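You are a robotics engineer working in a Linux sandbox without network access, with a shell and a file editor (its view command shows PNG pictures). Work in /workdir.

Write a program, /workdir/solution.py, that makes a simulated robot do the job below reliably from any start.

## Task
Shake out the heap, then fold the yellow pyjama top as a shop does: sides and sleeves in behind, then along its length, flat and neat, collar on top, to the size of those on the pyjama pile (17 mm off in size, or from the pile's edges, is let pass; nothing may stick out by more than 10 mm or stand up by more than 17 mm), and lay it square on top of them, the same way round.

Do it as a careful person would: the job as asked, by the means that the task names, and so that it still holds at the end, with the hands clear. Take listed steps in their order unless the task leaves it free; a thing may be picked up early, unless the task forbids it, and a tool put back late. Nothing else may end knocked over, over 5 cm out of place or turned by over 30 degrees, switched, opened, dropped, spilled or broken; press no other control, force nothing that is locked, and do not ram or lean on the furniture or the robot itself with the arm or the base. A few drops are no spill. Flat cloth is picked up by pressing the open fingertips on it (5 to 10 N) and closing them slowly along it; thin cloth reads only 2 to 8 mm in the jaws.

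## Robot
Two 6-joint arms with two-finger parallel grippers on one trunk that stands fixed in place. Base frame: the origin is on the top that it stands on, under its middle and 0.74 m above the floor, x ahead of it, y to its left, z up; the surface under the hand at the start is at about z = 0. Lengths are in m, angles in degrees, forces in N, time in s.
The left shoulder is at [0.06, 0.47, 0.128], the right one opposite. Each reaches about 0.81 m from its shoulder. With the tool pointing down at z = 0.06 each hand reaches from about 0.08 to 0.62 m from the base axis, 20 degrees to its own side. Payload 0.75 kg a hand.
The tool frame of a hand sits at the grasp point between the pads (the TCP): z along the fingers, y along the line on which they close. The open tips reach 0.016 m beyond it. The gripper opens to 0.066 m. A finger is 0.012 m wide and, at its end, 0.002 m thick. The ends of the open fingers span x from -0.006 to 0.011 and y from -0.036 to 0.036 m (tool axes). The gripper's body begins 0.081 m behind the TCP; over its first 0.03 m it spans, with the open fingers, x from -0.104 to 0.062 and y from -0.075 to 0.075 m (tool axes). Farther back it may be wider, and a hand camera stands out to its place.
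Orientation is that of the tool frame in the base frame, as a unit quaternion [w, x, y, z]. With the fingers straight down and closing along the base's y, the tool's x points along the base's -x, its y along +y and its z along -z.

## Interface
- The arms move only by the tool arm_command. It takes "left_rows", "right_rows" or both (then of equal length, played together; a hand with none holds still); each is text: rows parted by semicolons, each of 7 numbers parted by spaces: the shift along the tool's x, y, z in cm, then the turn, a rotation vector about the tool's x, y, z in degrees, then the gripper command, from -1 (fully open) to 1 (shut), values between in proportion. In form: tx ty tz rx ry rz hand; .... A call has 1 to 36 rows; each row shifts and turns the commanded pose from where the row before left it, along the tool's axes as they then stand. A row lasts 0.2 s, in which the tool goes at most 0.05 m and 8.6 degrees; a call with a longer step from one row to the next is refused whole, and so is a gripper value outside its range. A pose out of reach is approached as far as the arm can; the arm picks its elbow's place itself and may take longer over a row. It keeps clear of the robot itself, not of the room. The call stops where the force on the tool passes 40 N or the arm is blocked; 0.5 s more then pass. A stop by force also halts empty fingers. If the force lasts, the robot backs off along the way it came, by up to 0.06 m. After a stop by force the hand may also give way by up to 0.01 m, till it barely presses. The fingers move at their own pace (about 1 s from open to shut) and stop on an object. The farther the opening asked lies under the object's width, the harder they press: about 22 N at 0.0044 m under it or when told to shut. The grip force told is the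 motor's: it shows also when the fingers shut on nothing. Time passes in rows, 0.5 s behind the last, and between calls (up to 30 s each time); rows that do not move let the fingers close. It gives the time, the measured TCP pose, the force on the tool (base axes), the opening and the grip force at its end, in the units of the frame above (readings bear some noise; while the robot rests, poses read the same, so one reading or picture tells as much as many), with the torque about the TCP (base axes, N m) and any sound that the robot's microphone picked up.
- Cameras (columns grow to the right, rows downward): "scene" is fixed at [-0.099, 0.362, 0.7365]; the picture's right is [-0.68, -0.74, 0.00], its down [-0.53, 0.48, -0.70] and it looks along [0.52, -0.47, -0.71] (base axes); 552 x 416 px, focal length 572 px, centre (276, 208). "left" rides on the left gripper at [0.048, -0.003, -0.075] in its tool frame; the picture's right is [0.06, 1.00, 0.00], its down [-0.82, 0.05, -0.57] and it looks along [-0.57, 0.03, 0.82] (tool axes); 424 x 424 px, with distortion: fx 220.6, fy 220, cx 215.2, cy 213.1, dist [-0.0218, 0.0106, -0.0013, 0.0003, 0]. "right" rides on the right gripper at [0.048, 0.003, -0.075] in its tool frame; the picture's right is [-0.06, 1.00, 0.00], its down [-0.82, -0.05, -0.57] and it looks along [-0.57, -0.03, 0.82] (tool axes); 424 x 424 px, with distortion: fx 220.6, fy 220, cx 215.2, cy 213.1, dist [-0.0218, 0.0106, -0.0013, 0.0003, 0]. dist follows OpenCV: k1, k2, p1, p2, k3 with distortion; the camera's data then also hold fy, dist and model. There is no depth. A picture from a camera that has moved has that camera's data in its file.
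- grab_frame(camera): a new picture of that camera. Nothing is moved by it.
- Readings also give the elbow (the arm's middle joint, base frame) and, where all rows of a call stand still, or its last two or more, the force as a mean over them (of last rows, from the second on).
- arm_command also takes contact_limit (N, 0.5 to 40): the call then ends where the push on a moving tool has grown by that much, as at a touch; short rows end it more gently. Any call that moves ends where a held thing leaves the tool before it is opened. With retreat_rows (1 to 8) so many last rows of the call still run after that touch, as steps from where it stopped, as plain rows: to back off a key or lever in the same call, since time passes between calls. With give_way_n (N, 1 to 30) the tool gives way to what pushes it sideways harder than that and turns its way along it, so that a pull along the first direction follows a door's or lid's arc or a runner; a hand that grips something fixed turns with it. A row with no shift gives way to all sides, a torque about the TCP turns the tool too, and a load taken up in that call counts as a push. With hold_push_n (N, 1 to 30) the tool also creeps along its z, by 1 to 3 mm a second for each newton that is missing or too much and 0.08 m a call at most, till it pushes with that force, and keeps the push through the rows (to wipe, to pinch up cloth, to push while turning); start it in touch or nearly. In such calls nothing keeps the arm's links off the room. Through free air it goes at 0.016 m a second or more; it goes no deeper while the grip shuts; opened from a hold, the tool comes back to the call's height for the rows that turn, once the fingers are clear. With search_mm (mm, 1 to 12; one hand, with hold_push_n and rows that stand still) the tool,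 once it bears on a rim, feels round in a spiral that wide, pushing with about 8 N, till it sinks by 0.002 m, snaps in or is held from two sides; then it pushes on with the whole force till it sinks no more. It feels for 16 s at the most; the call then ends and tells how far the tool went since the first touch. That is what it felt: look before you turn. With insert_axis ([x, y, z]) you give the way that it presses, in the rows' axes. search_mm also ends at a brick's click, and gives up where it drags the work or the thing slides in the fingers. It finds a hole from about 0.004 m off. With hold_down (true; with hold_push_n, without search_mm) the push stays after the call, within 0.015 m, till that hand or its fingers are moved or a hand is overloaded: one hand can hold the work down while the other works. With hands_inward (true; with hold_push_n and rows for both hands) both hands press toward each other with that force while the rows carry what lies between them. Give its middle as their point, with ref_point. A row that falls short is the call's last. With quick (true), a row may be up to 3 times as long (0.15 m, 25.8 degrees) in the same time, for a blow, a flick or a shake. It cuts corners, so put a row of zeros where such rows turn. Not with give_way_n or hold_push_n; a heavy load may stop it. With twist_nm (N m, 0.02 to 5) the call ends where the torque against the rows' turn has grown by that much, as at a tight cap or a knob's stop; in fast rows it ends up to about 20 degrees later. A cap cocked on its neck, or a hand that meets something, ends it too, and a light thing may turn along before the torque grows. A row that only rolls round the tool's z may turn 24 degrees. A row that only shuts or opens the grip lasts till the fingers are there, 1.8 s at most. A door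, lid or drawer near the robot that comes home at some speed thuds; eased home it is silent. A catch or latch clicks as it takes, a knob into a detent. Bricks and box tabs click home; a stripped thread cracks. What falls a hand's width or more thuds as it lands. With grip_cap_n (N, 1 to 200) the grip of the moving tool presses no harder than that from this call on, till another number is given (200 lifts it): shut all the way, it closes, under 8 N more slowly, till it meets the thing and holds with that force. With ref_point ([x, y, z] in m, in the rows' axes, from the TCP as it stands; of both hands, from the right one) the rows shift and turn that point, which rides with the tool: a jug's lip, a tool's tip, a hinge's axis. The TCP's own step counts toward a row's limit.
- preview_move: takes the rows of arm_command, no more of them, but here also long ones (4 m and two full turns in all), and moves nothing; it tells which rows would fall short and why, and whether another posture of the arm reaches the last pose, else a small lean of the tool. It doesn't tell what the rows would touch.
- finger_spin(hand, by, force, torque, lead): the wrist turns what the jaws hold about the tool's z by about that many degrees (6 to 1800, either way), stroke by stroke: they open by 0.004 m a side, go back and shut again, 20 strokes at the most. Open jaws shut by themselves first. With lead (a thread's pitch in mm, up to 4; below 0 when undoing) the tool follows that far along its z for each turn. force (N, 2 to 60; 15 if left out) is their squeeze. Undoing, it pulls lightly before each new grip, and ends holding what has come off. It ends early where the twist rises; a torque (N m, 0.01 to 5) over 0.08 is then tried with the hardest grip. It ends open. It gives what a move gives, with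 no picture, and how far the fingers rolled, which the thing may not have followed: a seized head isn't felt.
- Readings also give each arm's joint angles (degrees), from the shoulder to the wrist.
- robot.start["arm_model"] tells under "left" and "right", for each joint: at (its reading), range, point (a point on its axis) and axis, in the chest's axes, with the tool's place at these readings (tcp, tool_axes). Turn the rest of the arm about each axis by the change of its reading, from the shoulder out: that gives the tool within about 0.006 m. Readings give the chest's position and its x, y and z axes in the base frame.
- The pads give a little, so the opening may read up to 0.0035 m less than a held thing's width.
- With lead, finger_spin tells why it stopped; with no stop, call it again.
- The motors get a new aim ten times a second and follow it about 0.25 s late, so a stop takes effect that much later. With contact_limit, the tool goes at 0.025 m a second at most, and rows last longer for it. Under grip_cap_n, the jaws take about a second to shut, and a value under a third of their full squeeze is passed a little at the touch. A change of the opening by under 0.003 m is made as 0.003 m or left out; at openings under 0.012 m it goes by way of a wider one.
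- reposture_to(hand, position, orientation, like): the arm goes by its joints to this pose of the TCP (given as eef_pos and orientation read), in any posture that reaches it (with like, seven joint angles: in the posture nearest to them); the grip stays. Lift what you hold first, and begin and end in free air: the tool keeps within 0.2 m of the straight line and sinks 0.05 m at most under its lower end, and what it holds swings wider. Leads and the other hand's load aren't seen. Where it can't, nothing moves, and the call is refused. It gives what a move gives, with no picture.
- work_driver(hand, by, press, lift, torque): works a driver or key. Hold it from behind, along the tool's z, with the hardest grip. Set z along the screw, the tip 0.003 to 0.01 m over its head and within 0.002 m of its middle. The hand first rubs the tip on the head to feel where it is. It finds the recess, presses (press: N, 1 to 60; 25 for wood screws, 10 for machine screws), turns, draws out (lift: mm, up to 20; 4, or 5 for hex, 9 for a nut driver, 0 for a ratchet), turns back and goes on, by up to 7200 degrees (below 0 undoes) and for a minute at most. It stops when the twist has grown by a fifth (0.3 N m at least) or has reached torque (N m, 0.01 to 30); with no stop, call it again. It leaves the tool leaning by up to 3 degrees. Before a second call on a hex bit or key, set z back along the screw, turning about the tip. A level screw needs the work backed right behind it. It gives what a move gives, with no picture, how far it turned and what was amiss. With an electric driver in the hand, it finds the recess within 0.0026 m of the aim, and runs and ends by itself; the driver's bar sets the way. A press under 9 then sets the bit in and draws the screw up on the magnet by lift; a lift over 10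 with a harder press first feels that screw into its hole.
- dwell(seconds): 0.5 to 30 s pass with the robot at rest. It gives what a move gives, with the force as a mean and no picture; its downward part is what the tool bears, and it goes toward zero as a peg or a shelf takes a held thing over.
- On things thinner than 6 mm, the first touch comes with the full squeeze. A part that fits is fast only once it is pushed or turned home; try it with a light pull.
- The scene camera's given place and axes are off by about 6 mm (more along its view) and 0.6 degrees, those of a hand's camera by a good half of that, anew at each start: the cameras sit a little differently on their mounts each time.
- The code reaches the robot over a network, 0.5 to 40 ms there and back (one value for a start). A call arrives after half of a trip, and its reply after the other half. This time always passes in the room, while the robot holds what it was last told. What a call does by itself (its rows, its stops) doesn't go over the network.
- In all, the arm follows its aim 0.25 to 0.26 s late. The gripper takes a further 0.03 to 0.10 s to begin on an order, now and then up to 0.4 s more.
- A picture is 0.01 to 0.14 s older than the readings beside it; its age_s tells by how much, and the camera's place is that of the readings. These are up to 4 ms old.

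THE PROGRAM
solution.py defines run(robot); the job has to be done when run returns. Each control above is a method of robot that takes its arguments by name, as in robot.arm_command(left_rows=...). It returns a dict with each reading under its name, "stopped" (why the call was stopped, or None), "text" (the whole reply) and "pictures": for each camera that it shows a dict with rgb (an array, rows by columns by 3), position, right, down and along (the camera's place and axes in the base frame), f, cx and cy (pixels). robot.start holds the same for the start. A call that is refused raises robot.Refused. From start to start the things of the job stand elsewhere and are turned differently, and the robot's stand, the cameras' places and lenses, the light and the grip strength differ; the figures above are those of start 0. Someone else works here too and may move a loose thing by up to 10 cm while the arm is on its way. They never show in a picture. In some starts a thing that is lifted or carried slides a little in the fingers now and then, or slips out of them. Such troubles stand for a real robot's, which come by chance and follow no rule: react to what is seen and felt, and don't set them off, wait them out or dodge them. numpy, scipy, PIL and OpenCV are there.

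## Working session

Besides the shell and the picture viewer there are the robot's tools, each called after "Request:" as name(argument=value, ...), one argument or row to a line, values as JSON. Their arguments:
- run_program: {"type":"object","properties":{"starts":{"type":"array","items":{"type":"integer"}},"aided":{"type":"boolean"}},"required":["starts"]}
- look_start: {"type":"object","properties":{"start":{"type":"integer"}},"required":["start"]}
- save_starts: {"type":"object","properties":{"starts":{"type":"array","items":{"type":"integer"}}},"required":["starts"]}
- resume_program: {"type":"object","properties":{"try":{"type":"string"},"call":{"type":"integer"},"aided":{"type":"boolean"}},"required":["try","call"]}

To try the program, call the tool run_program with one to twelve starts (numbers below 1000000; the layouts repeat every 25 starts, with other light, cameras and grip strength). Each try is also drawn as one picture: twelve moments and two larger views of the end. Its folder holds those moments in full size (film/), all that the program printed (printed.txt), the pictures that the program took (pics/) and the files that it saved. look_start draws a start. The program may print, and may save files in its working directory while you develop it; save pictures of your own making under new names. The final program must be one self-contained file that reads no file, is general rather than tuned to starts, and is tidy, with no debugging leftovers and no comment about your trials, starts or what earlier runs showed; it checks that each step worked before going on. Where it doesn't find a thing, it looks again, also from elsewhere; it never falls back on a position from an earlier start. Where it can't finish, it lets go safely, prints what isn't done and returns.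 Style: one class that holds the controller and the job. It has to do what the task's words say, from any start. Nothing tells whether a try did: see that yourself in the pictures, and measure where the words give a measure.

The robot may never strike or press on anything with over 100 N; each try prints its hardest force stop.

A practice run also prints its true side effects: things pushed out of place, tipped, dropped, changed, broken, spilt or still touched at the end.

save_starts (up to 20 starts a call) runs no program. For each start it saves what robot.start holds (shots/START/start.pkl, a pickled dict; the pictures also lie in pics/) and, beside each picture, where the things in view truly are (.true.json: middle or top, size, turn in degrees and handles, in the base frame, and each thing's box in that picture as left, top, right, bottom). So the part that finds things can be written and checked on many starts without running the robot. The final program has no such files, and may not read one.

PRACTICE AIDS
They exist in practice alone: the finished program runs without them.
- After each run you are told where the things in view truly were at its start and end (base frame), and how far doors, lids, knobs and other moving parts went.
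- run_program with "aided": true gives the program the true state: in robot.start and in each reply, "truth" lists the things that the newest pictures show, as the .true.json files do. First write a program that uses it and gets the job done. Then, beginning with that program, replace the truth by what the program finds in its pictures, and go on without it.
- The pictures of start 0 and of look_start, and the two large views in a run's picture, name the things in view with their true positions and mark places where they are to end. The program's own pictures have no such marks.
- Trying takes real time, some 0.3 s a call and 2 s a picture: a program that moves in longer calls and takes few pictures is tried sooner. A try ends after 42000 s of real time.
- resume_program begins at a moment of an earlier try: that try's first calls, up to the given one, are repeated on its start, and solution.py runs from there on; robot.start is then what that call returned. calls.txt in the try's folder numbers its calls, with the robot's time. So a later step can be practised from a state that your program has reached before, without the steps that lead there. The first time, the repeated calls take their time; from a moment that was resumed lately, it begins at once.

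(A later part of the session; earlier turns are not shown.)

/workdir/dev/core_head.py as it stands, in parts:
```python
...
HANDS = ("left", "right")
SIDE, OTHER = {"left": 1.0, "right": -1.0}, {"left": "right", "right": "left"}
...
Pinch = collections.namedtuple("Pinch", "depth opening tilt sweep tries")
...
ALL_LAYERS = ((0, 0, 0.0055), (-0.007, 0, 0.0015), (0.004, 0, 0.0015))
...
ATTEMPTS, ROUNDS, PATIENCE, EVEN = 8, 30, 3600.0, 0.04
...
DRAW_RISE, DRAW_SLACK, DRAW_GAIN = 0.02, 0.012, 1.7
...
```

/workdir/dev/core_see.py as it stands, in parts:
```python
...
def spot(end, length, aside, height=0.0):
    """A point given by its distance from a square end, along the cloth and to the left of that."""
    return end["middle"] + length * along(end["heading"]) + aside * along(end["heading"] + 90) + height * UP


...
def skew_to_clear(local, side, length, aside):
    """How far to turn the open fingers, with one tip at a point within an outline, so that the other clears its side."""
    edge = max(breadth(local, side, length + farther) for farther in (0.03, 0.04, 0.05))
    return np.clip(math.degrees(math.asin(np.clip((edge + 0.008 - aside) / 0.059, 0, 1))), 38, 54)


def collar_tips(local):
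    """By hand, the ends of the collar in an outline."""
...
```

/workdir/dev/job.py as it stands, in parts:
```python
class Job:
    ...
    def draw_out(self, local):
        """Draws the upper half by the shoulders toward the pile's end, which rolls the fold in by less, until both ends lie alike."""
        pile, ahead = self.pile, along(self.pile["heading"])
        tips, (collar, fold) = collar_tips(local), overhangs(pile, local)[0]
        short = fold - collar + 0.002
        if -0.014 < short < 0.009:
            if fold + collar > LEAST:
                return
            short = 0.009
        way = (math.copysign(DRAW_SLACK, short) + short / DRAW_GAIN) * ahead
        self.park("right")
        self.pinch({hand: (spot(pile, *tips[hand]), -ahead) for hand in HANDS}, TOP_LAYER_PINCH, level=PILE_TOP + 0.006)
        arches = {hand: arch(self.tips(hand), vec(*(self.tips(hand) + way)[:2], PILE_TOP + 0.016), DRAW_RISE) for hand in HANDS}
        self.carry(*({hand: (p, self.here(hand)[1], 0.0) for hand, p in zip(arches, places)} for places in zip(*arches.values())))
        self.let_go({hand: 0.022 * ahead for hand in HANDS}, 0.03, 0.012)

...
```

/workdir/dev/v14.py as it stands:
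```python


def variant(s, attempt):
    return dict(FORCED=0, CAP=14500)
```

```bash
cd /workdir/dev; cat core_see.py core_plan.py tail.py devrun.py
```

```text
def cells_to_table(cells):
    """Table coordinates of OpenCV points (column, row) of the plan view."""
    return PLAN_CORNER + CELL * np.asarray(cells, float).reshape(-1, 2)[:, ::-1]


def project(picture, points):
    """Pixels of points and their distance ahead of the camera."""
    local = (np.asarray(points, np.float32) - picture["place"].astype(np.float32)) @ picture["view"].astype(np.float32)
    depth = np.maximum(local[..., 2], 1e-3)
    x, y = np.clip(local[..., 0] / depth, -1.6, 1.6), np.clip(local[..., 1] / depth, -1.6, 1.6)
    K, (k1, k2, p1, p2, k3) = lens(picture)
    r2 = x * x + y * y
    radial = 1 + r2 * (k1 + r2 * (k2 + r2 * k3))
    u = K[0, 0] * (x * radial + 2 * p1 * x * y + p2 * (r2 + 2 * x * x)) + K[0, 2]
    v = K[1, 1] * (y * radial + p1 * (r2 + 2 * y * y) + 2 * p2 * x * y) + K[1, 2]
    return np.stack([u, v], -1).astype(np.float32), depth


def plan_points(height, step=1):
    rows, columns = np.mgrid[:PLAN_SHAPE[0]:step, :PLAN_SHAPE[1]:step]
    return np.stack([PLAN_CORNER[0] + CELL * rows, PLAN_CORNER[1] + CELL * columns, np.full(rows.shape, height)], -1).astype(np.float32)


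def colour_layers(picture):
    """Per pixel, from 0 to 255: yellow cloth, the pile's top, white print, and not hidden by the robot.

    Colours are judged against the wood of the table in the same picture.
    """
    def chroma(blur):
        smooth = cv2.GaussianBlur(picture["rgb"].astype(np.float32), (0, 0), blur)
        log = np.log(smooth + 3)
        return np.stack([log[..., 0] - log[..., 1], log[..., 1] - log[..., 2], smooth.max(2)], -1)

    fine, coarse, fingers = chroma(0.7), chroma(1.6), finger_mask(picture)
    on_table = cv2.remap(coarse * (1 - fingers)[..., None], project(picture, plan_points(0.0, 3))[0], None, cv2.INTER_NEAREST)
    warm = on_table[(on_table[..., 0] > 0.08) & (on_table[..., 1] > 0.2) & (on_table[..., 2] > 35)]
    if len(warm) < 50:
        return np.zeros(fingers.shape + (4,), np.uint8)
    tint = warm[:, 1] - warm[:, 0]
    wood = np.median(warm[tint < np.percentile(tint, 15) + 0.16], 0)
    red, yellow = fine[..., 0] - wood[0], fine[..., 1] - wood[1]
    neutral = (np.abs(coarse[..., 0] - wood[0] + 0.25) < 0.22) & (np.abs(coarse[..., 1] - wood[1] + 0.42) < 0.25)
    robot = (neutral & (coarse[..., 2] < 0.55 * wood[2])) | (coarse[..., 2] < 0.2 * wood[2])
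    hidden = cv2.dilate(cv2.morphologyEx(robot.astype(np.uint8), cv2.MORPH_OPEN, square(5)) | fingers,
                        square(7))
    cloth = np.clip((yellow - red - 0.05) / 0.26, 0, 1) * (red > -0.3) * (yellow > 0)
    pile = np.clip((-red - 0.2) / 0.35, 0, 1) * np.clip((yellow + 0.8) / 0.2, 0, 1)
    white = (yellow < -0.25) & (red > -0.42) & (fine[..., 2] > 0.85 * wood[2])
    return (255 * np.stack([cloth, pile, white, 1 - hidden], -1)).round().astype(np.uint8)


def plan_views(pictures, height):
    """Each picture's colour layers laid on a level plane, and how much each cell of it counts."""
    points = plan_points(height)
    for picture in pictures:
        pixels, depth = project(picture, points)
        flat = cv2.remap(picture["layers"], pixels, None, cv2.INTER_LINEAR) / np.float32(255)
        steep = (picture["place"][2] - height) / np.linalg.norm(points - picture["place"].astype(np.float32), axis=2)
        yield flat[..., :3], (flat[..., 3] > 0.99) * np.clip(steep - 0.35, 0, 1) ** 2 / depth ** 2 * picture.get("trust", 1)


def plan(pictures, height):
    """The blended plan view: layers for cloth, pile and print, and where anything was seen."""
    blend = total = 0
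    for layers, weight in plan_views(pictures, height):
        blend, total = blend + layers * weight[..., None], total + weight
    return blend / (total[..., None] + 1e-9), total > 0


def square(size):
    return np.ones((size, size), np.uint8)


def area(mask):
    return float(mask.sum()) * CELL ** 2


def centre_of(patch):
    return vec(*cells_to_table(cv2.findNonZero(patch)).mean(0), 0.0)


def largest_patch(mask):
    """The largest connected part of a mask, with its holes filled."""
    mask = cv2.morphologyEx(mask.astype(np.uint8), cv2.MORPH_OPEN, square(3))
    contours = cv2.findContours(mask, cv2.RETR_EXTERNAL, cv2.CHAIN_APPROX_NONE)[0]
    patch = np.zeros(mask.shape, np.uint8)
    if contours:
        cv2.drawContours(patch, [max(contours, key=cv2.contourArea)], -1, 1, cv2.FILLED)
    return patch


def outline(patch):
    """Points on the table round a patch."""
    contours = cv2.findContours(patch, cv2.RETR_EXTERNAL, cv2.CHAIN_APPROX_NONE)[0]
    if not contours:
        raise RuntimeError("the cloth is not to be seen")
    return cells_to_table(max(contours, key=len))


def cloth_in(pictures, height):
    """The yellow top in plan: its patch, the white print on it, and whether all of its edge is in view."""
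    layers, seen = plan(pictures, height)
    yellow = largest_patch(layers[..., 0] > 0.5)
    hull = cv2.fillConvexPoly(np.zeros_like(yellow), cv2.convexHull(cv2.findNonZero(yellow)), 1) if yellow.any() else yellow
    white = cv2.morphologyEx((layers[..., 2] > 0.5).astype(np.uint8), cv2.MORPH_OPEN, square(3)) & hull
    patch = largest_patch(cv2.morphologyEx(yellow | white, cv2.MORPH_CLOSE, square(3)))
    return {"patch": patch, "white": white, "height": height,
            "whole": area(patch) > LEAST_AREA and area(cv2.dilate(patch, square(5)) & (1 - patch) & ~seen) < 0.0002}


def bared(cloth, pictures):
    """How much of the place where the cloth was seen shows none in newer pictures."""
    layers, seen = plan(pictures, cloth["height"])
    inside = cv2.erode(cloth["patch"], square(13)) & (1 - cv2.dilate(cloth["white"], square(21)))
    return area(cv2.morphologyEx(inside & seen & (np.maximum(layers[..., 0], layers[..., 2]) < 0.2), cv2.MORPH_OPEN, square(9)))


def footprint(pictures, height=0.006):
    """The part of the table that a heap covers from all sides."""
    return largest_patch(sum(weight * ((np.maximum(layers[..., 0], layers[..., 2]) < 0.3) - 0.12)
                             for layers, weight in plan_views(pictures, height)) < 0)


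def distance_field(patch):
    """A function that tells how far points lie outside a patch (below zero: inside)."""
    field = cv2.distanceTransform(1 - patch, cv2.DIST_L2, 5) - cv2.distanceTransform(patch, cv2.DIST_L2, 5)
    field = CELL * (field - 0.5 * np.sign(field))
    return lambda points: map_coordinates(field, ((np.asarray(points)[:, :2] - PLAN_CORNER) / CELL).T, order=1, mode="nearest")


def tip_of(patch, point, radius=0.035):
    """The direction in which the cloth spreads from a point of its outline."""
    near = cells_to_table(cv2.findNonZero(patch)) - point[:2]
    return unit(vec(*near[np.linalg.norm(near, axis=1) < radius].mean(0), 0.0))


def far_ends(patch):
    """The two points of a patch that lie farthest apart."""
    hull = [vec(*point, 0) for point in cv2.convexHull(outline(patch).astype(np.float32)).reshape(-1, 2)]
    return max(itertools.combinations(hull, 2), key=lambda two: np.linalg.norm(two[0] - two[1]))


def extreme(patch, heading):
    """The point of a patch that lies farthest toward a heading."""
    edge = outline(patch)
    return vec(*edge[np.argmax(edge @ along(heading)[:2])], 0)


def corners_toward(patch, heading):
    """The two corners of a patch's end toward a heading, far enough apart for both hands."""
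    for skew in (45, 58, 68):
        corners = extreme(patch, heading - skew), extreme(patch, heading + skew)
        if np.linalg.norm(corners[0] - corners[1]) > 0.14:
            return corners
    return far_ends(patch)


def spot(end, length, aside, height=0.0):
    """A point given by its distance from a square end, along the cloth and to the left of that."""
    return end["middle"] + length * along(end["heading"]) + aside * along(end["heading"] + 90) + height * UP


def seen_from(end, points):
    """Distances of table points from a square end, along the cloth and to the left of that."""
    return (np.asarray(points)[..., :2] - end["middle"][:2]) @ np.stack([along(end["heading"]), along(end["heading"] + 90)], 1)[:2]


def square_end(patch, width, depth, near=None):
    """The end of a patch that is most like the end of a strip of this width, with straight sides `depth` long.

    Gives its middle, the heading into the cloth, its width, the share of its edges that lie as they should,
    the length of the patch and its outline as seen from there.
    """
    distance = distance_field(patch)
    across, down = np.linspace(-0.45, 0.45, 31), np.linspace(0.012, depth, 20)

    def misses(x):
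        end = {"middle": vec(x[0], x[1], 0), "heading": 1000 * x[2]}
        return distance(np.vstack([spot(end, 0.0, x[3] * across[:, None])] + [spot(end, down[:, None], side * x[3] / 2) for side in (-1, 1)]))

    edge = outline(patch)
    centre = centre_of(patch)[:2]
    corners = cv2.approxPolyDP(cv2.convexHull(edge.astype(np.float32)), 0.004, True).reshape(-1, 2)
    guesses = []
    for a, b in itertools.permutations(corners.astype(float), 2):
        heading = heading_of(b - a) + 90
        if 0.6 * width < np.linalg.norm(b - a) < 1.25 * width and along(heading)[:2] @ (centre - a) > 0:
            if near is None or abs(wrapped(heading - near)) < 35:
                guesses.append(vec(*(a + b) / 2, heading / 1000, np.linalg.norm(b - a)))
    fits = []
    for x in sorted(guesses, key=lambda x: np.minimum(np.abs(misses(x)), 0.03).sum())[:6]:
        for scale in (0.01, 0.003):
            x = least_squares(misses, x, loss="cauchy", f_scale=scale, x_scale=0.01, diff_step=1e-3, max_nfev=25).x
        fit = np.mean(1 / (1 + (misses(x) / 0.007) ** 4))
        fits.append((fit - 2 * abs(x[3] - width), {"middle": vec(x[0], x[1], 0), "heading": wrapped(1000 * x[2]), "width": x[3], "fit": fit}))
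    if not fits:
        return None
    end = max(fits, key=lambda item: item[0])[1]
    local = seen_from(end, edge)
    return dict(end, length=local[np.abs(local[:, 1]) < 0.085, 0].max() + CELL / 2, local=local)


def breadth(local, side, length):
    """How far an outline, as seen from a square end, reaches to one side at a distance from that end."""
    apart = np.abs(local[:, 0] - length)
    return (side * local[apart < apart.min() + 0.004, 1]).max()


def cross_section(local, length):
    """The middle and the width of an outline at a distance from a square end."""
    left, right = breadth(local, 1, length), breadth(local, -1, length)
    return (left - right) / 2, left + right


def sleeve_fold(local, side, width):
    """Where to take a cuff of an outline and where to lay it, along and aside, so that the folded sides come a width apart.

    The second side makes up for what the first one is off.
    """
    length = local[side * local[:, 1] > (side * local[:, 1]).max() - 0.004, 0].mean() - 0.012
    reach, first = breadth(local, side, length), np.mean([breadth(local, 1, at) for at in (0.18, 0.27, 0.35)])
    line = width / 2 - BULGE + (side < 0) * np.clip(width / 2 - first, -0.008, 0.008)
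    return (length, reach), (np.clip(length + 0.037, CUFF_LENGTH - 0.012, CUFF_LENGTH + 0.015),
                             2 * line - CUFF_REACH - np.clip((reach - CUFF_REACH) / 2, -0.01, 0.01))


def skew_to_clear(local, side, length, aside):
    """How far to turn the open fingers, with one tip at a point within an outline, so that the other clears its side."""
    edge = max(breadth(local, side, length + farther) for farther in (0.03, 0.04, 0.05))
    return np.clip(math.degrees(math.asin(np.clip((edge + 0.008 - aside) / 0.059, 0, 1))), 38, 54)


def collar_tips(local):
    """By hand, the ends of the collar in an outline."""
    chest = local[np.abs(local[:, 0] - local[:, 0].max() + 0.06) < 0.02, 1]
    middle, tips = (chest.max() + chest.min()) / 2, {}
    for hand in HANDS:
        aside = SIDE[hand] * (local[:, 1] - middle)
        tips[hand] = local[np.argmax(local[:, 0] - 10 * (aside - 0.058) ** 2 - (aside < 0.045))]
    return tips


def pile_in(pictures):
    """The pile's top: its middle, the heading of its collar, its size and its outline; None if it does not show."""
    layers = plan(pictures, PILE_TOP - 0.002)[0]
    patch = largest_patch(layers[..., 1] > 0.5)
    moon = patch & (layers[..., 2] > 0.5)
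    end = square_end(patch, 0.18, 0.17, heading_of(centre_of(patch) - centre_of(moon))) if moon.any() else None
    return end and dict(end, middle=spot(end, end["length"] / 2, 0), length=end["length"] + RIM, width=end["width"] + RIM,
                        outline=outline(patch))


def overhangs(pile, local):
    """How far an outline, as seen from the pile, reaches beyond its edges: [[collar, fold], [left, right]]."""
    return np.stack([local.max(0), -local.min(0)], 1) - vec(pile["length"], pile["width"])[:, None] / 2


def fault_of(pile, local):
    """What is amiss with the outline of the top on the pile, if anything."""
    beyond = overhangs(pile, local)
    if beyond.sum(1).min() < LEAST or beyond.sum(1).max() > MOST:
        return "the top has not come to the pile's size"
    if beyond.min() < LEAST or beyond.max() > MOST:
        return "the top has not come to lie square on the pile"
    edges = [[breadth(local[:, ::-1], -1, aside) - pile["length"] / 2 for aside in np.linspace(-0.07, 0.07, 15)]]
    edges += [[breadth(local, side, length) - pile["width"] / 2 for length in np.linspace(-0.09, 0.06, 15)] for side in (1, -1)]
    if np.min(edges) < -0.03 or np.max(np.max(edges, 1) - np.median(edges, 1)) > 0.011:
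        return "an edge of the top is not straight"
    return None


def hand_for(end, side):
    """The hand that is nearer to a side of cloth which lies along the table."""
    return "left" if side * along(end["heading"] + 90)[1] > 0 else "right"


def ready_to_fold(top):
    return (not top["face_up"] and not top["curled"] and top["fit"] > 0.93 and top["length"] > FLAT_LENGTH
            and abs(top["heading"]) > 171 and top["middle"][0] < 0.58)


def straight(end, width, short):
    """Whether folded cloth has even sides about a width apart, up to `short` of its far end."""
    sides = np.array([[breadth(end["local"], side, length) for length in np.arange(0.02, end["length"] - short, 0.01)] for side in (1, -1)])
    return np.ptp(sides, axis=1).max() < EVEN and abs(sides.max(1).sum() - width) < EVEN + 0.002


def arch(start, goal, rise):
    """Points on the way over which an edge is folded, with a rest at the goal."""
    return [start + (goal - start) * (1 - math.cos(a)) / 2 + rise * math.sin(a) * UP for a in np.radians([36, 72, 108, 144, 180, 180])]


def near(pile, goal):
    ahead, aside = seen_from(goal, pile["middle"])
    return abs(aside) < 0.022 and math.hypot(ahead, aside) < 0.04 and abs(wrapped(pile["heading"] - goal["heading"])) < 15


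def slid(pile, way, share=1.0):
    """The pile after a share of a way: (distance to its left, its turn)."""
    distance, twist = share * way[0], share * way[1]
    chord = distance * np.sinc(twist / 360) * along(pile["heading"] + 90 + twist / 2)
    return dict(pile, middle=pile["middle"] + chord, heading=pile["heading"] + twist)


def way_to(pile, goal):
    """The way that comes nearest to bringing the pile to a goal pose."""
    def misses(way):
        there = slid(pile, way)
        return np.append((there["middle"] - goal["middle"])[:2], 0.0015 * wrapped(there["heading"] - goal["heading"]))

    distance, twist = least_squares(misses, (seen_from(pile, goal["middle"])[1], 0.0), x_scale=(0.01, 5)).x
    return distance, np.clip(twist, -300 * abs(distance), 300 * abs(distance))


def pushing_point(way):
    """Where, along the pile's side, a push makes it take a way."""
    return 0.014 * math.radians(way[1]) / way[0]


def pushing(hand, pile, way, first, last, leans):
    """Fingertip poses that steer the pile between two shares of a way, or None if the hand cannot follow."""
    side = -math.copysign(1, way[0])
    stages = [(slid(pile, way, first), 0.036)] + [(slid(pile, way, share), -0.006) for share in np.linspace(first, last, 6)]
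    for nearer, lean, yaw in itertools.product((0.0, 0.025), leans, (90, -90)):
        point = np.clip(pushing_point(way), -0.065, 0.045) - nearer
        poses = [(spot(stage, max(point, -0.065), side * (pile["width"] / 2 + gap), 0.012),
                  tool_axes(stage["heading"] + yaw, lean, stage["heading"] - 90 * side)) for stage, gap in stages]
        if all(feasible(hand, p - TIP * R[:, 2], R) for p, R in poses):
            if np.ptp([inverse_kinematics(hand, p - TIP * R[:, 2], R)[5] for p, R in poses]) < 180:
                return poses
    return None


def pushes(pile, way, tiers=3):
    """The hands and their poses that slide the pile, in one push or two; None if they cannot.

    Fingers that lean well back touch the lowest top alone, so that the others ride on it.
    """
    for leans, share in itertools.product(((30, 35, 25, 40, 45, 50), (20, 15, 10), (5, 0))[:tiers], (0.0, 0.4, 0.6, 0.25)):
        rest = pushing("right", pile, way, share, 1.0, leans)
        first = rest and share and pushing("left", pile, way, 0.0, share, (30, 40, 50, 58))
        if rest and (first or not share):
            return [(hand, poses) for hand, poses in (("left", first), ("right", rest)) if poses]
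    return None


def possible_way(pile, goal):
    """The way that the hands can follow which is most like the best one toward a goal pose, with its pushes."""
    distance, twist = way_to(pile, goal)
    for share, more in itertools.product((1.0, 0.93, 0.75, 0.5), (0, -4, 4, -8, 8, -13, 13)):
        way = share * distance, share * (twist + more)
        planned = pushes(pile, way)
        if planned:
            return way, planned
    raise RuntimeError("the hands cannot get behind the pile")


def way_into_reach(pile, cloth):
    """The way on which to slide the pile so that both hands reach it, short of the cloth and with a way back."""
    options = []
    for way in itertools.product(np.arange(0.03, 0.36, 0.015), range(-60, 61, 5)):
        there = slid(pile, way)
        room = np.hypot(*np.maximum(0, np.abs(seen_from(there, cloth)) - (pile["length"] / 2, pile["width"] / 2)).T).min()
        first, last = (spot(there, ahead, 0.075) - SHOULDER["left"] for ahead in (-0.13, 0.095))
        reach = max(np.hypot(*first[:2]) - 0.02, np.hypot(*last[:2]))
        cramped = max(0, 0.19 - np.hypot(*(spot(there, -0.115, -0.075) - SHOULDER["right"])[:2]))
        if room > 0.025 and first[0] > 0.0 and reach < 0.75 and there["middle"][1] < cloth[:, 1].min() and abs(pushing_point(way)) < 0.075:
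            options.append((10 * max(0, reach - 0.66) + 10 * max(0, 0.08 - first[0]) + 10 * cramped + 0.5 * way[0]
                            + 0.0015 * abs(way[1]) / way[0], way))
    for _, way in sorted(options):
        if pushes(pile, way, 2) and pushes(slid(pile, way), way_to(slid(pile, way), pile), 2):
            return way
    raise RuntimeError("the pile cannot be brought within reach of both hands")




def run(robot):
    job = Job(robot)
    try:
        job.work()
        print("The top lies folded on the pile.")
    except (RuntimeError, robot.Refused) as trouble:
        job.give_up()
        print(f"Not done: {job.undone}, and what follows it, since {trouble}.")

import inspect, os, pickle, time, traceback
TAGS = {"see_heap": "heap", "see_top": "top", "see_sides": "sides", "see_strip": "strip", "see_pack": "pack", "see_stack": "laid", "find_pile": "pile", "find_stack": "final", "see_tangle": "tangle"}
STAGES = ("spread_heap", "shake_open", "lay_by_hem", "lay_across", "smooth_sleeve", "fold_point", "fold_length", "lay_on_pile", "slide", "put_down", "draw_out", "pat", "fetch")


def caller(names):
    return next((f.function for f in inspect.stack(0) if f.function in names), "?")


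def brief(d):
    return {k: np.round(v, 3) if isinstance(v, (float, np.floating, np.ndarray)) else v for k, v in d.items() if k not in ("local", "outline", "patch", "white")} if isinstance(d, dict) else d


class Dev(Job):
    def __init__(self, robot):
        super().__init__(robot)
        self.log, self.t0, self.n, self.last_truth, self.calls = open("log.txt", "a"), time.time(), 0, None, 0
        self.piles, self.attempt = {}, 0
        np.set_printoptions(precision=4, suppress=True, linewidth=250, legacy="1.25")
        for name in ("square_end", "bared", "overhangs", "straight", "way_into_reach", "fault_of"):
            globals()[name] = self.logged(globals().setdefault("_" + name, globals()[name]), name)
        for name in ("see_top", "find_pile", "find_stack", "see_pack"):
            setattr(self, name, self.logged(getattr(self, name), name))
        globals()["print"] = lambda *a, **k: __import__("builtins").print(*a, **k) if k else (self.note("PRINT", *a), __import__("builtins").print(*a))

    def logged(self, f, name):
        def g(*a, **k):
            out = f(*a, **k)
            self.note(name.upper(), brief(out))
            return out
        return g

    def note(self, *things):
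        print(f"[{self.reply['time_s']:.1f} {time.time() - self.t0:.0f} #{self.calls}]", *things, file=self.log, flush=True)

    def see_truth(self, reply):
        for t in reply.get("truth") or []:
            if "yellow" in t["name"]: self.last_truth = t
            elif "folded" in t["name"]: self.piles[t["centre"][2] > 0.02] = (t["centre"], t["yaw"])

    def fold_and_stack(self):
        self.attempt += 1
        v = variant(self.s, self.attempt); globals().update(v); self.note("ATTEMPT", self.attempt, v)
        super().fold_and_stack()
        self.note("GOOD", self.attempt)
        if self.attempt <= FORCED and time.time() - self.t0 < CAP - 4500: raise RuntimeError("forced")

    def send(self, paths, **options):
        if time.time() - self.t0 > CAP: raise TimeoutError("cap")
        stopped = super().send(paths, **options)
        self.calls += 1
        self.see_truth(self.reply)
        self.note("  ", len(next(iter(paths.values()))), options or "", *(f"{h[0]} {self.tips(h).round(3)} e{(1000 * (self.reading(h)[0] - self.sent[h][0])).round()} F{self.reply[h + '_force']} g{self.gap(h)}" for h in paths), stopped or "")
        if stopped: self.note("STOP", caller(STAGES), stopped)
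        return stopped

    def press_and_close(self, hand, *a):
        super().press_and_close(hand, *a)
        self.note("PINCH", caller(STAGES), hand, self.gap(hand))

    def carry(self, *legs, **options):
        super().carry(*legs, **options)
        if caller(STAGES) in ("lay_on_pile", "shake_open", "draw_out", "fetch"): self.glance(caller(STAGES)[:5])

    def put_down(self):
        self.note("PUT DOWN", traceback.format_exc()); self.glance("mishap")
        super().put_down()

    def view_from(self, views):
        out = super().view_from(views); self.calls += 1
        return out

    def settle(self, hand):
        super().settle(hand); self.calls += 1

    def take(self, camera):
        reply = self.robot.grab_frame(camera=camera); self.calls += 1
        self.see_truth(reply)
        robot, self.robot = self.robot, type("R", (), {"grab_frame": staticmethod(lambda camera: reply)})
        picture = super().take(camera)
        self.robot = robot
        return picture

    def survey(self, *a):
        return self.keep(TAGS.get(caller(TAGS), "x"), super().survey(*a))

    def look_down(self, *a):
        return self.keep(TAGS.get(caller(TAGS), "x"), super().look_down(*a))

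    def look_over_edges(self, *a):
        return self.keep("laid", super().look_over_edges(*a))

    def keep(self, tag, pictures):
        self.n += 1
        pickle.dump(dict(pics=[{k: v for k, v in p.items() if k != "layers"} for p in pictures], truth=self.last_truth, piles=self.piles, errors=self.errors, pile=self.pile, home=self.home), open(f"k{self.n:03d}_{tag}.pkl", "wb"))
        self.note("KEEP", self.n, tag, {k: v for k, v in (self.last_truth or {}).items() if k not in ("name", "box")}, "PILES", self.piles)
        return pictures

    def glance(self, tag):
        self.keep("g_" + tag, [self.take(c) for c in ("scene",) + HANDS])


def run(robot):
    job = Dev(robot)
    global AIDED
    AIDED = "truth" in robot.start or "fk_" in os.getcwd()
    s = int(os.getcwd().split("start")[-1].split("_")[0]) if AIDED else 0
    job.s = s; globals().update(variant(s, 0))
    try:
        job.work(); print("done")
    except (RuntimeError, robot.Refused) as e:
        job.note(traceback.format_exc()); print("failed", e); globals()["CAP"] = 1e9; job.give_up()
    except Exception as e:
        job.note(traceback.format_exc()); print("BUG", e)
    print(s, "real", round(time.time() - job.t0))
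```

```bash
cd /workdir/dev; grep -n "inner" job.py; grep -n "ALL_LAYERS" core_head.py; cat ct.py | head -50; ls /workdir/runs | tail -3
```

```text
638:        inner = min(pack["hem_width"], width - 0.012) / 2 - 0.024
639:        skew = {hand: skew_to_clear(pack["local"], -SIDE[hand], length, inner - SIDE[hand] * middle) for hand in HANDS}
641:        grasps = {hand: (spot(pack, length, middle - SIDE[hand] * inner) - CORNER_PINCH.depth * inward[hand], inward[hand]) for hand in HANDS}
53:ALL_LAYERS = ((0, 0, 0.0055), (-0.007, 0, 0.0015), (0.004, 0, 0.0015))
56:CORNER_PINCH = Pinch(0.04, 0.064, 22, True, ALL_LAYERS)
"""ct.py runs: collar tips and shoulders in each laid keep (estimated pile)"""
exec(open('/workdir/dev/pf.py').read().split("if __name__=='__main__'")[0])
for run in sys.argv[1].split(','):
  for dd in sorted(glob.glob(f'/workdir/runs/{run}_start*'),key=lambda d:int(d.split('start')[1])):
    s=dd.split('start')[1]; L=open(dd+'/log.txt').read().split('\n'); what=''
    for i,l in enumerate(L):
        if 'PINCH lay_on' in l: what='lay '
        if 'PINCH draw_out' in l: what+='d'+l.split()[-1][4:].ljust(2,'0')
        if 'KEEP' in l and ' laid ' in l and what:
            k=int(l.split('KEEP ')[1].split()[0]); f=f'{dd}/k{k:03d}_laid.pkl'
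            if not os.path.exists(f): continue
            d=load_keep(f); P=d['pile']; local=seen_from(P,outline(stack_cloth(d,P)['patch'])); T=collar_tips(local)
            fault=[x.split('FAULT_OF')[1][-12:] for x in L[i:i+9] if 'FAULT_OF' in x]
            print(run,s,what.ljust(6),mm(overhangs(P,local)),'| tips',mm([T[h][0]-P['length']/2 for h in HANDS]),'at',mm([T[h][1] for h in HANDS]),'z',mm(d['truth']['top_z']-.042),*fault); what=''
032_start194
032_start195
032_start199
```

```bash
cd /workdir/dev; cat dw.py
```

```text
"""dw.py runs: each draw: overhangs before/after (estimated pile), tips' way, true neck/hem/fold shifts"""
exec(open('/workdir/dev/pf.py').read().split("if __name__=='__main__'")[0])
import re
def tips(line):
    return {h:np.array(x.split(),float) for h,x in re.findall(r' ([lr]) \[([^\]]*)\]',line)}
for run in sys.argv[1].split(','):
  for dd in sorted(glob.glob(f'/workdir/runs/{run}_start*'),key=lambda d:int(d.split('start')[1])):
    s=dd.split('start')[1]; L=open(dd+'/log.txt').read().split('\n')
    keep=lambda xs:[int(x.split('KEEP ')[1].split()[0]) for x in xs if 'KEEP' in x and ' laid ' in x]
    for i in [j for j,x in enumerate(L) if 'PINCH draw_out right' in x and len(tips(L[j+1]))==2]:
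        if not keep(L[i:]): continue
        A,B=(load_keep(f'{dd}/k{k:03d}_laid.pkl') for k in (keep(L[:i])[-1],keep(L[i:])[0])); P=B['pile']
        oa,ob=(overhangs(P,seen_from(P,outline(stack_cloth(d,d['pile'])['patch']))) for d in (A,B))
        jl=[j for j in range(i) if 'PINCH draw_out left' in L[j]][-1]
        a={**tips(L[jl-1]),**tips(L[i-1])}; b=tips(L[i+1]); way=[seen_from(P,b[h])[0]-seen_from(P,a[h])[0] for h in 'lr']
        u=lambda d,k:seen_from(P,np.array(d['truth'][k]))
        t='' if not A['truth'] else ' neck '+mm([u(A,'neck')[0],(u(B,'neck')-u(A,'neck'))[0]])+' hem '+mm(u(A,'own_corners')[:2,0])+' d '+mm((u(B,'own_corners')-u(A,'own_corners'))[:2,0])+' cuffs d '+mm((u(B,'own_corners')-u(A,'own_corners'))[2:,0])+' z '+mm([A['truth']['top_z']-.042,B['truth']['top_z']-.042])
        print(s,mm(oa),'->',mm(ob),'| d',mm((ob-oa)[0]),'way',mm(way),'at',mm([seen_from(P,a[h])[0] for h in 'lr']),'g',L[jl].split()[-1][4:],L[i].split()[-1][4:],t)
```

```bash
cd /workdir/dev; ls /workdir/runs | cut -c1-3 | uniq -c | tail -8; time python3 dw.py 031,032 2>&1 | cut -c1-150
```

```text
     12 025
     12 026
     12 027
     12 028
     12 029
     12 030
     12 031
     12 032
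134 -49  44  16 -19 ->  -1  26  28 -27 | d  48 -18 way  62  61 at  13   0 g 22 4  neck  48  49 hem -16 -71 d   8  13 cuffs d  57  53 z  42  39
134  -1  26  28 -27 ->  15  18  34 -25 | d  16  -8 way  24  24 at  59  51 g 39 3  neck  97  15 hem  -8 -58 d   2   3 cuffs d  21  19 z  39  45
138 -30  15  -1  16 ->   2   3  -2  18 | d  32 -12 way  34  33 at  31  28 g 53 81  neck  56  21 hem  43  28 d   3  16 cuffs d  23  20 z  39  34
146 -36  15   4  -2 ->  -4   4   3   4 | d  32 -11 way  30  37 at  29  16 g 46 29  neck  15  87 hem  44  30 d   5   3 cuffs d  20  14 z  61  33
147 -50  24  -3  -3 -> -12  -7   6  -8 | d  38 -30 way  51  51 at  17   5 g 44 33  neck  27  65 hem  42  17 d  44  32 cuffs d  43  29 z  70  49
152 -40  18  -4   6 ->   5  -7   2   7 | d  44 -25 way  41  41 at   5  20 g 62 46  neck  33  64 hem  29  13 d  31  26 cuffs d  37  30 z  63  36
155 -44  22  -4   1 ->  -9   3   0   1 | d  36 -19 way  42  45 at  14  14 g 68 26  neck  56  37 hem  31  21 d  21  13 cuffs d  37  25 z  40  34
155 -14  23  -7   2 ->   6  13  -7   3 | d  20 -10 way  30  28 at  41  38 g 35 57  neck  86   3 hem  24  31 d   6  15 cuffs d  22  16 z  40  36
158 -42  24  -4   2 ->  -4  -4   3  -4 | d  38 -28 way  45  47 at   9  15 g 86 43  neck  42  45 hem  30  26 d  40  31 cuffs d  42  31 z  54  35
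158 -31  17  -8  10 ->  -1   3  -2   5 | d  30 -14 way  34  36 at  25  25 g 73 35  neck  70  24 hem  42  33 d  26  20 cuffs d  33  19 z  43  31
161 -28  15  11   6 ->   0   1  12   3 | d  28 -13 way  34  34 at  34  28 g 48 59  neck  68  17 hem  35  41 d   8   0 cuffs d  26  15 z  42  33
165 -51  23   3  11 -> -11  13   4   7 | d  40  -9 way  52  50 at  -1  16 g 23 65  neck  47  49 hem  25  25 d   6   5 cuffs d  39  14 z  51  33
171 -14  14   7   2 ->   0   5   7   0 | d  14  -9 way  22  23 at  35  37 g 5 23  neck  79  21 hem  47  34 d  12   8 cuffs d  18   9 z  45  32
173 -43  15  -7   6 ->   7   0   1   7 | d  50 -15 way  43  44 at  11  19 g 72 43  neck  48  69 hem  47  29 d   2   1 cuffs d  35  23 z  72  34
175 -44  18   0  -4 ->  -3 -12   4  -7 | d  40 -30 way  42  45 at   9  26 g 85 62  neck  63  36 hem  20  12 d  35  29 cuffs d  36  27 z  43  35
175  -3 -13   5  -7 ->   9 -15   6  -8 | d  12  -2 way  10  13 at  57  59 g 76 67  neck  98   3 hem  55  40 d   3   0 cuffs d   2   2 z  35  31
175   9 -14   6  -9 -> -14  -1   9  -8 | d -23  13 way -14 -25 at  66  58 g 43 27  neck 101 -21 hem  58  41 d  -8 -13 cuffs d -18 -17 z  31  32
175 -23  13  -1  12 ->  -7   7  -3  13 | d  16  -6 way  28  28 at  35  34 g 27 29  neck  57  23 hem  37  22 d   6   4 cuffs d  13   3 z  39  35
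176 -43  19   8 -11 ->  -3  -3  19  -9 | d  40 -22 way  44  43 at  20  17 g 73 35  neck  69  37 hem  36  19 d  39  31 cuffs d  34  25 z  55  33
176 -23  10 -13  16 ->  -5   0 -11  18 | d  18 -10 way  24  29 at  40  16 g 67 62  neck  80  27 hem  48  42 d  12  10 cuffs d  21  21 z  47  34
178 -45   0  -5  -5 ->  13  -5  -1   3 | d  58  -6 way  28  35 at  25  14 g 34 88  neck  -3 104 hem  14  46 d  10  12 cuffs d  14  12 z  81  42
181 -31  15   3  -2 ->  -5   6   7  -4 | d  25  -9 way  36  33 at   7  25 g 43 65  neck  60  16 hem  37  18 d  12  19 cuffs d  22  13 z  58  37
182 -30  12   4  20 ->  -4   0   3  23 | d  26 -12 way  32  32 at  29   8 g 61 61  neck  65  22 hem  23   7 d   7  -4 cuffs d  30   8 z  48  37
182 -34  21  19  31 ->  -9  -8  17  24 | d  25 -28 way  29  39 at  26  15 g 4 58  neck  10  37 hem  37  17 d  50  27 cuffs d  34  19 z  73  58
185 -41  21   4  -6 ->  -7   0  10 -11 | d  34 -21 way  47  44 at   3  14 g 64 69  neck  49  37 hem  39  20 d  32  27 cuffs d  35  23 z  50  34
187 -26   0  11  -6 ->  -3  -8  13  -1 | d  23  -8 way  21  24 at  37  32 g 83 77  neck  88  25 hem  36  33 d  17  17 cuffs d  19  19 z  50  44
189 -26  11   3  -2 ->  -7   4   7   0 | d  19  -7 way  28  30 at  33  32 g 65 63  neck  81  19 hem  48  31 d  13   5 cuffs d  23  15 z  39  38
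191 -30  19  -6   5 ->  -7  -2  -1   3 | d  22 -21 way  33  37 at  18  28 g 72 65  neck  74  28 hem  46  23 d  29  19 cuffs d  30  10 z  56  35
194 -30  22   0   3 ->  -7   0   7  -8 | d  23 -22 way  37  36 at  17  23 g 84 53  neck  71  33 hem  29   6 d  27  21 cuffs d  31  23 z  44  36
195 -19  12   0   6 -> -15   5   5   5 | d   4  -8 way  28  26 at  30  38 g 34 48  neck  77  11 hem  31  31 d   9   5 cuffs d  13   5 z  42  34
195 -14   5   5   5 ->  -5  -1   7   6 | d   9  -5 way  21  20 at  57  33 g 53 46  neck  89   8 hem  40  36 d   7   7 cuffs d   7   7 z  34  34
199 -29  17   1   2 ->  -2   4   2   6 | d  27 -13 way  35  34 at  37  15 g 64 68  neck  65  11 hem  35  26 d   9  21 cuffs d  24  22 z  60  32
real	0m11.978s
user	0m11.365s
sys	0m0.689s
```

```bash
cd /workdir/dev; python3 - <<'E'
import re
h=open('core_head.py').read()
h=h.replace("ALL_LAYERS = ((0, 0, 0.0055), (-0.007, 0, 0.0015), (0.004, 0, 0.0015))","ALL_LAYERS = ((0, 0, 0.0055), (0.015, 0, 0.0015), (0.03, 0, 0.0015))")
h=h.replace("CORNER_PINCH = Pinch(0.04, 0.064, 22, True, ALL_LAYERS)\n","CORNER_PINCH, CORNER_INSET = Pinch(0.04, 0.064, 22, True, ALL_LAYERS), {\"left\": 0.037, \"right\": 0.03}\n")
open('core_head.py','w').write(h)
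j=open('job.py').read()
a='''        inner = min(pack["hem_width"], width - 0.012) / 2 - 0.024
        skew = {hand: skew_to_clear(pack["local"], -SIDE[hand], length, inner - SIDE[hand] * middle) for hand in HANDS}
'''
b='''        inner = {hand: min(pack["hem_width"] / 2 - 0.024, width / 2 - CORNER_INSET[hand]) - SIDE[hand] * middle for hand in HANDS}
        skew = {hand: skew_to_clear(pack["local"], -SIDE[hand], length, inner[hand]) for hand in HANDS}
'''
assert a in j; j=j.replace(a,b)
a='''spot(pack, length, middle - SIDE[hand] * inner) - CORNER'''
b='''spot(pack, length, -SIDE[hand] * inner[hand]) - CORNER'''
assert a in j; j=j.replace(a,b)
a='''        way = (math.copysign(DRAW_SLACK, short) + short / DRAW_GAIN) * ahead'''
b='''        way = (DRAW_SLACK * (short > 0) + short / DRAW_GAIN) * ahead'''
assert a in j; j=j.replace(a,b)
open('job.py','w').write(j)
s=open('core_plan.py').read() if 'def fault_of' in open('core_plan.py').read() else None
fn='core_plan.py' if s else 'core_see.py'
s=open(fn).read()
a='''        return "an edge of the top is not straight"
'''
b=a+'''    if local[:, 0].max() - min(tip[0] for tip in collar_tips(local).values()) > 0.032:
        return "the collar does not lie straight"
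'''
assert a in s; open(fn,'w').write(s.replace(a,b)); print(fn)
E
python3 ct.py 031,032 | cut -c1-140
```

```text
core_see.py
031 134 lay    -49  44  16 -19 | tips -53 -69 at  64 -32 z  42
031 134 d22d40  -1  26  28 -27 | tips -11 -17 at  64 -28 z  39  pile's size
031 134 d39d30  15  18  34 -25 | tips   3  -5 at  66 -26 z  45  pile's size
031 138 lay    -30  15  -1  16 | tips -41 -40 at  45 -51 z  39
031 138 d53d81   2   3  -2  18 | tips -12  -9 at  53 -48 z  34  pile's size
031 142 lay    -42  -5  11   7 | tips -52 -44 at  59 -39 z  69
031 146 lay    -36  15   4  -2 | tips -41 -54 at  67 -53 z  61
031 146 d46d29  -4   4   3   4 | tips -11  -5 at  62 -43 z  33  None
031 147 lay    -43  17  -3  -3 | tips -43 -51 at  50 -44 z  70
031 147 d44d33 -12  -7   6  -8 | tips -12 -16 at  49 -44 z  49  pile's size
031 152 lay    -40  18  -4   6 | tips -67 -46 at  55 -48 z  63
031 152 d62d46   5  -7   2   7 | tips   2  -7 at  47 -45 z  36  None
031 152 lay    -55  27   8  31 | tips -58 -64 at  40 -71 z  69
031 155 lay    -44  21  -4   1 | tips -51 -52 at  47 -54 z  40
031 155 d68d26  -9   3   0   1 | tips -15 -27 at  56 -56 z  34  None
031 155 lay    -12  21  -7   2 | tips -30 -26 at  49 -53 z  40
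031 155 d35d57   6  13  -7   3 | tips -16  -8 at  56 -65 z  36  pile's size
031 158 lay    -37  19  -3   1 | tips -56 -48 at  51 -50 z  54
031 158 d86d43  -4  -4   3  -4 | tips -13  -8 at  56 -43 z  35  None
031 158 lay    -27  13  -8  10 | tips -44 -35 at  44 -58 z  43
031 158 d73d35  -1   3  -2   5 | tips -13  -1 at  48 -51 z  31  None
031 161 lay    -28  15  11   5 | tips -36 -39 at  68 -40 z  42
031 161 d48d59   0   1  12   3 | tips  -1 -25 at  55 -44 z  33  None
031 165 lay    -50  22   5   9 | tips -72 -51 at  65 -42 z  51
031 165 d23d65 -11  13   4   7 | tips -27 -17 at  49 -44 z  33  None
031 171 lay    -14  14   7   2 | tips -37 -30 at  49 -42 z  45
031 171 d50d23   0   5   7   0 | tips   0  -3 at  56 -43 z  32  None
031 173 lay    -35   6  -6   5 | tips -49 -38 at  60 -49 z  72
031 173 d72d43   7   0   1   7 | tips   7 -15 at  58 -43 z  34  None
032 175 lay    -44  18   0  -4 | tips -63 -44 at  57 -48 z  43
032 175 d85d62  -3 -12   4  -7 | tips -15 -13 at  53 -45 z  35  pile's size
032 175 d76d67   9 -15   6  -8 | tips  -4 -10 at  53 -54 z  31  on the pile
032 175 d43d27 -14  -1   9  -8 | tips -26 -18 at  55 -42 z  32  pile's size
032 175 lay    -21  11  -1  12 | tips -32 -33 at  58 -48 z  39
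032 175 d27d29  -7   7  -3  13 | tips -17 -12 at  45 -47 z  35  None
032 176 lay    -43  19   8 -11 | tips -51 -51 at  63 -37 z  55
032 176 d73d35  -3  -3  19  -9 | tips  -9  -3 at  58 -36 z  33  on the pile
032 176 lay    -23  10 -13  16 | tips -33 -52 at  36 -71 z  47
032 176 d67d62  -5   0 -11  18 | tips  -7 -14 at  38 -58 z  34  on the pile
032 178 lay    -45   0  -5  -5 | tips -50 -58 at  57 -49 z  81
032 178 d34d88  13  -5  -1   3 | tips -25  -3 at  59 -37 z  42  None
032 181 lay    -31  15   3  -2 | tips -61 -41 at  58 -53 z  58
032 181 d43d65  -5   6   7  -4 | tips -23 -14 at  53 -38 z  37  None
032 182 lay    -30  12   4  20 | tips -44 -63 at  63 -59 z  48
032 182 d61d61  -4   0   3  23 | tips -18 -12 at  53 -55 z  37  pile's size
032 182 lay    -34  21  19  31 | tips -45 -55 at  63 -49 z  73
032 182 d40d58  -9  -8  17  24 | tips -13 -27 at  73 -48 z  58  pile's size
032 185 lay    -39  20   4  -6 | tips -65 -52 at  69 -51 z  50
032 185 d64d69  -7   0  10 -11 | tips -21  -7 at  61 -38 z  34  None
032 187 lay    -26   0  11  -6 | tips -37 -40 at  68 -39 z  50
032 187 d83d77  -3  -8  13  -1 | tips -14 -18 at  60 -49 z  44  None
032 189 lay    -26  11   3  -2 | tips -39 -37 at  52 -46 z  39
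032 189 d65d63  -7   4   7   0 | tips -11 -14 at  60 -44 z  38  None
032 191 lay    -29  18  -6   5 | tips -57 -39 at  64 -54 z  56
032 191 d72d65  -7  -2  -1   3 | tips -11 -19 at  46 -45 z  35  None
032 194 lay    -70  44   5  29 | tips -72 -81 at  53 -52 z  58
032 194 lay    -26  17   0   3 | tips -49 -37 at  68 -48 z  44
032 194 d84d53  -7   0   7  -8 | tips -14  -8 at  56 -35 z  36  None
032 195 lay    -17  10   0   6 | tips -37 -29 at  66 -46 z  42
032 195 d34d48 -15   5   5   5 | tips -16 -34 at  51 -42 z  34  on the pile
032 195 d53d46  -5  -1   7   6 | tips  -6  -9 at  54 -42 z  34  None
032 199 lay    -59  33  -5  23 | tips -63 -69 at  44 -68 z  78
032 199 lay    -29  17   1   2 | tips -37 -52 at  47 -45 z  60
032 199 d64d68  -2   4   2   6 | tips -10 -18 at  50 -58 z  32  None
```

```bash
cd /workdir/dev; cat fk; cat > v15.py <<'E'


def variant(s, attempt):
    return dict(FORCED=0, CAP=7500, ATTEMPTS=1)
E
./mk devrun.py v14.py; (REDO=1 ./fk 2>&1 | tail -20)
```

```text
#!/bin/bash
cd /workdir; python3 dev/fake2.py 0 1 2 3 4 5 6 7 8 9 10 11 12 > /tmp/a.txt 2>&1 & python3 dev/fake2.py 13 14 15 16 17 18 19 20 21 22 23 24 > /tmp/b.txt 2>&1; wait
cat /tmp/a.txt /tmp/b.txt | cut -c1-130 | uniq -w 25 | grep -v "Against the pile\|pretend\|^done\| real \|slipped or caught\.$" | paste -sd' ' | sed 's/releases [0-9]*/\n/g' | grep -n -v "^ *sim time [0-9]* $"
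26:
```

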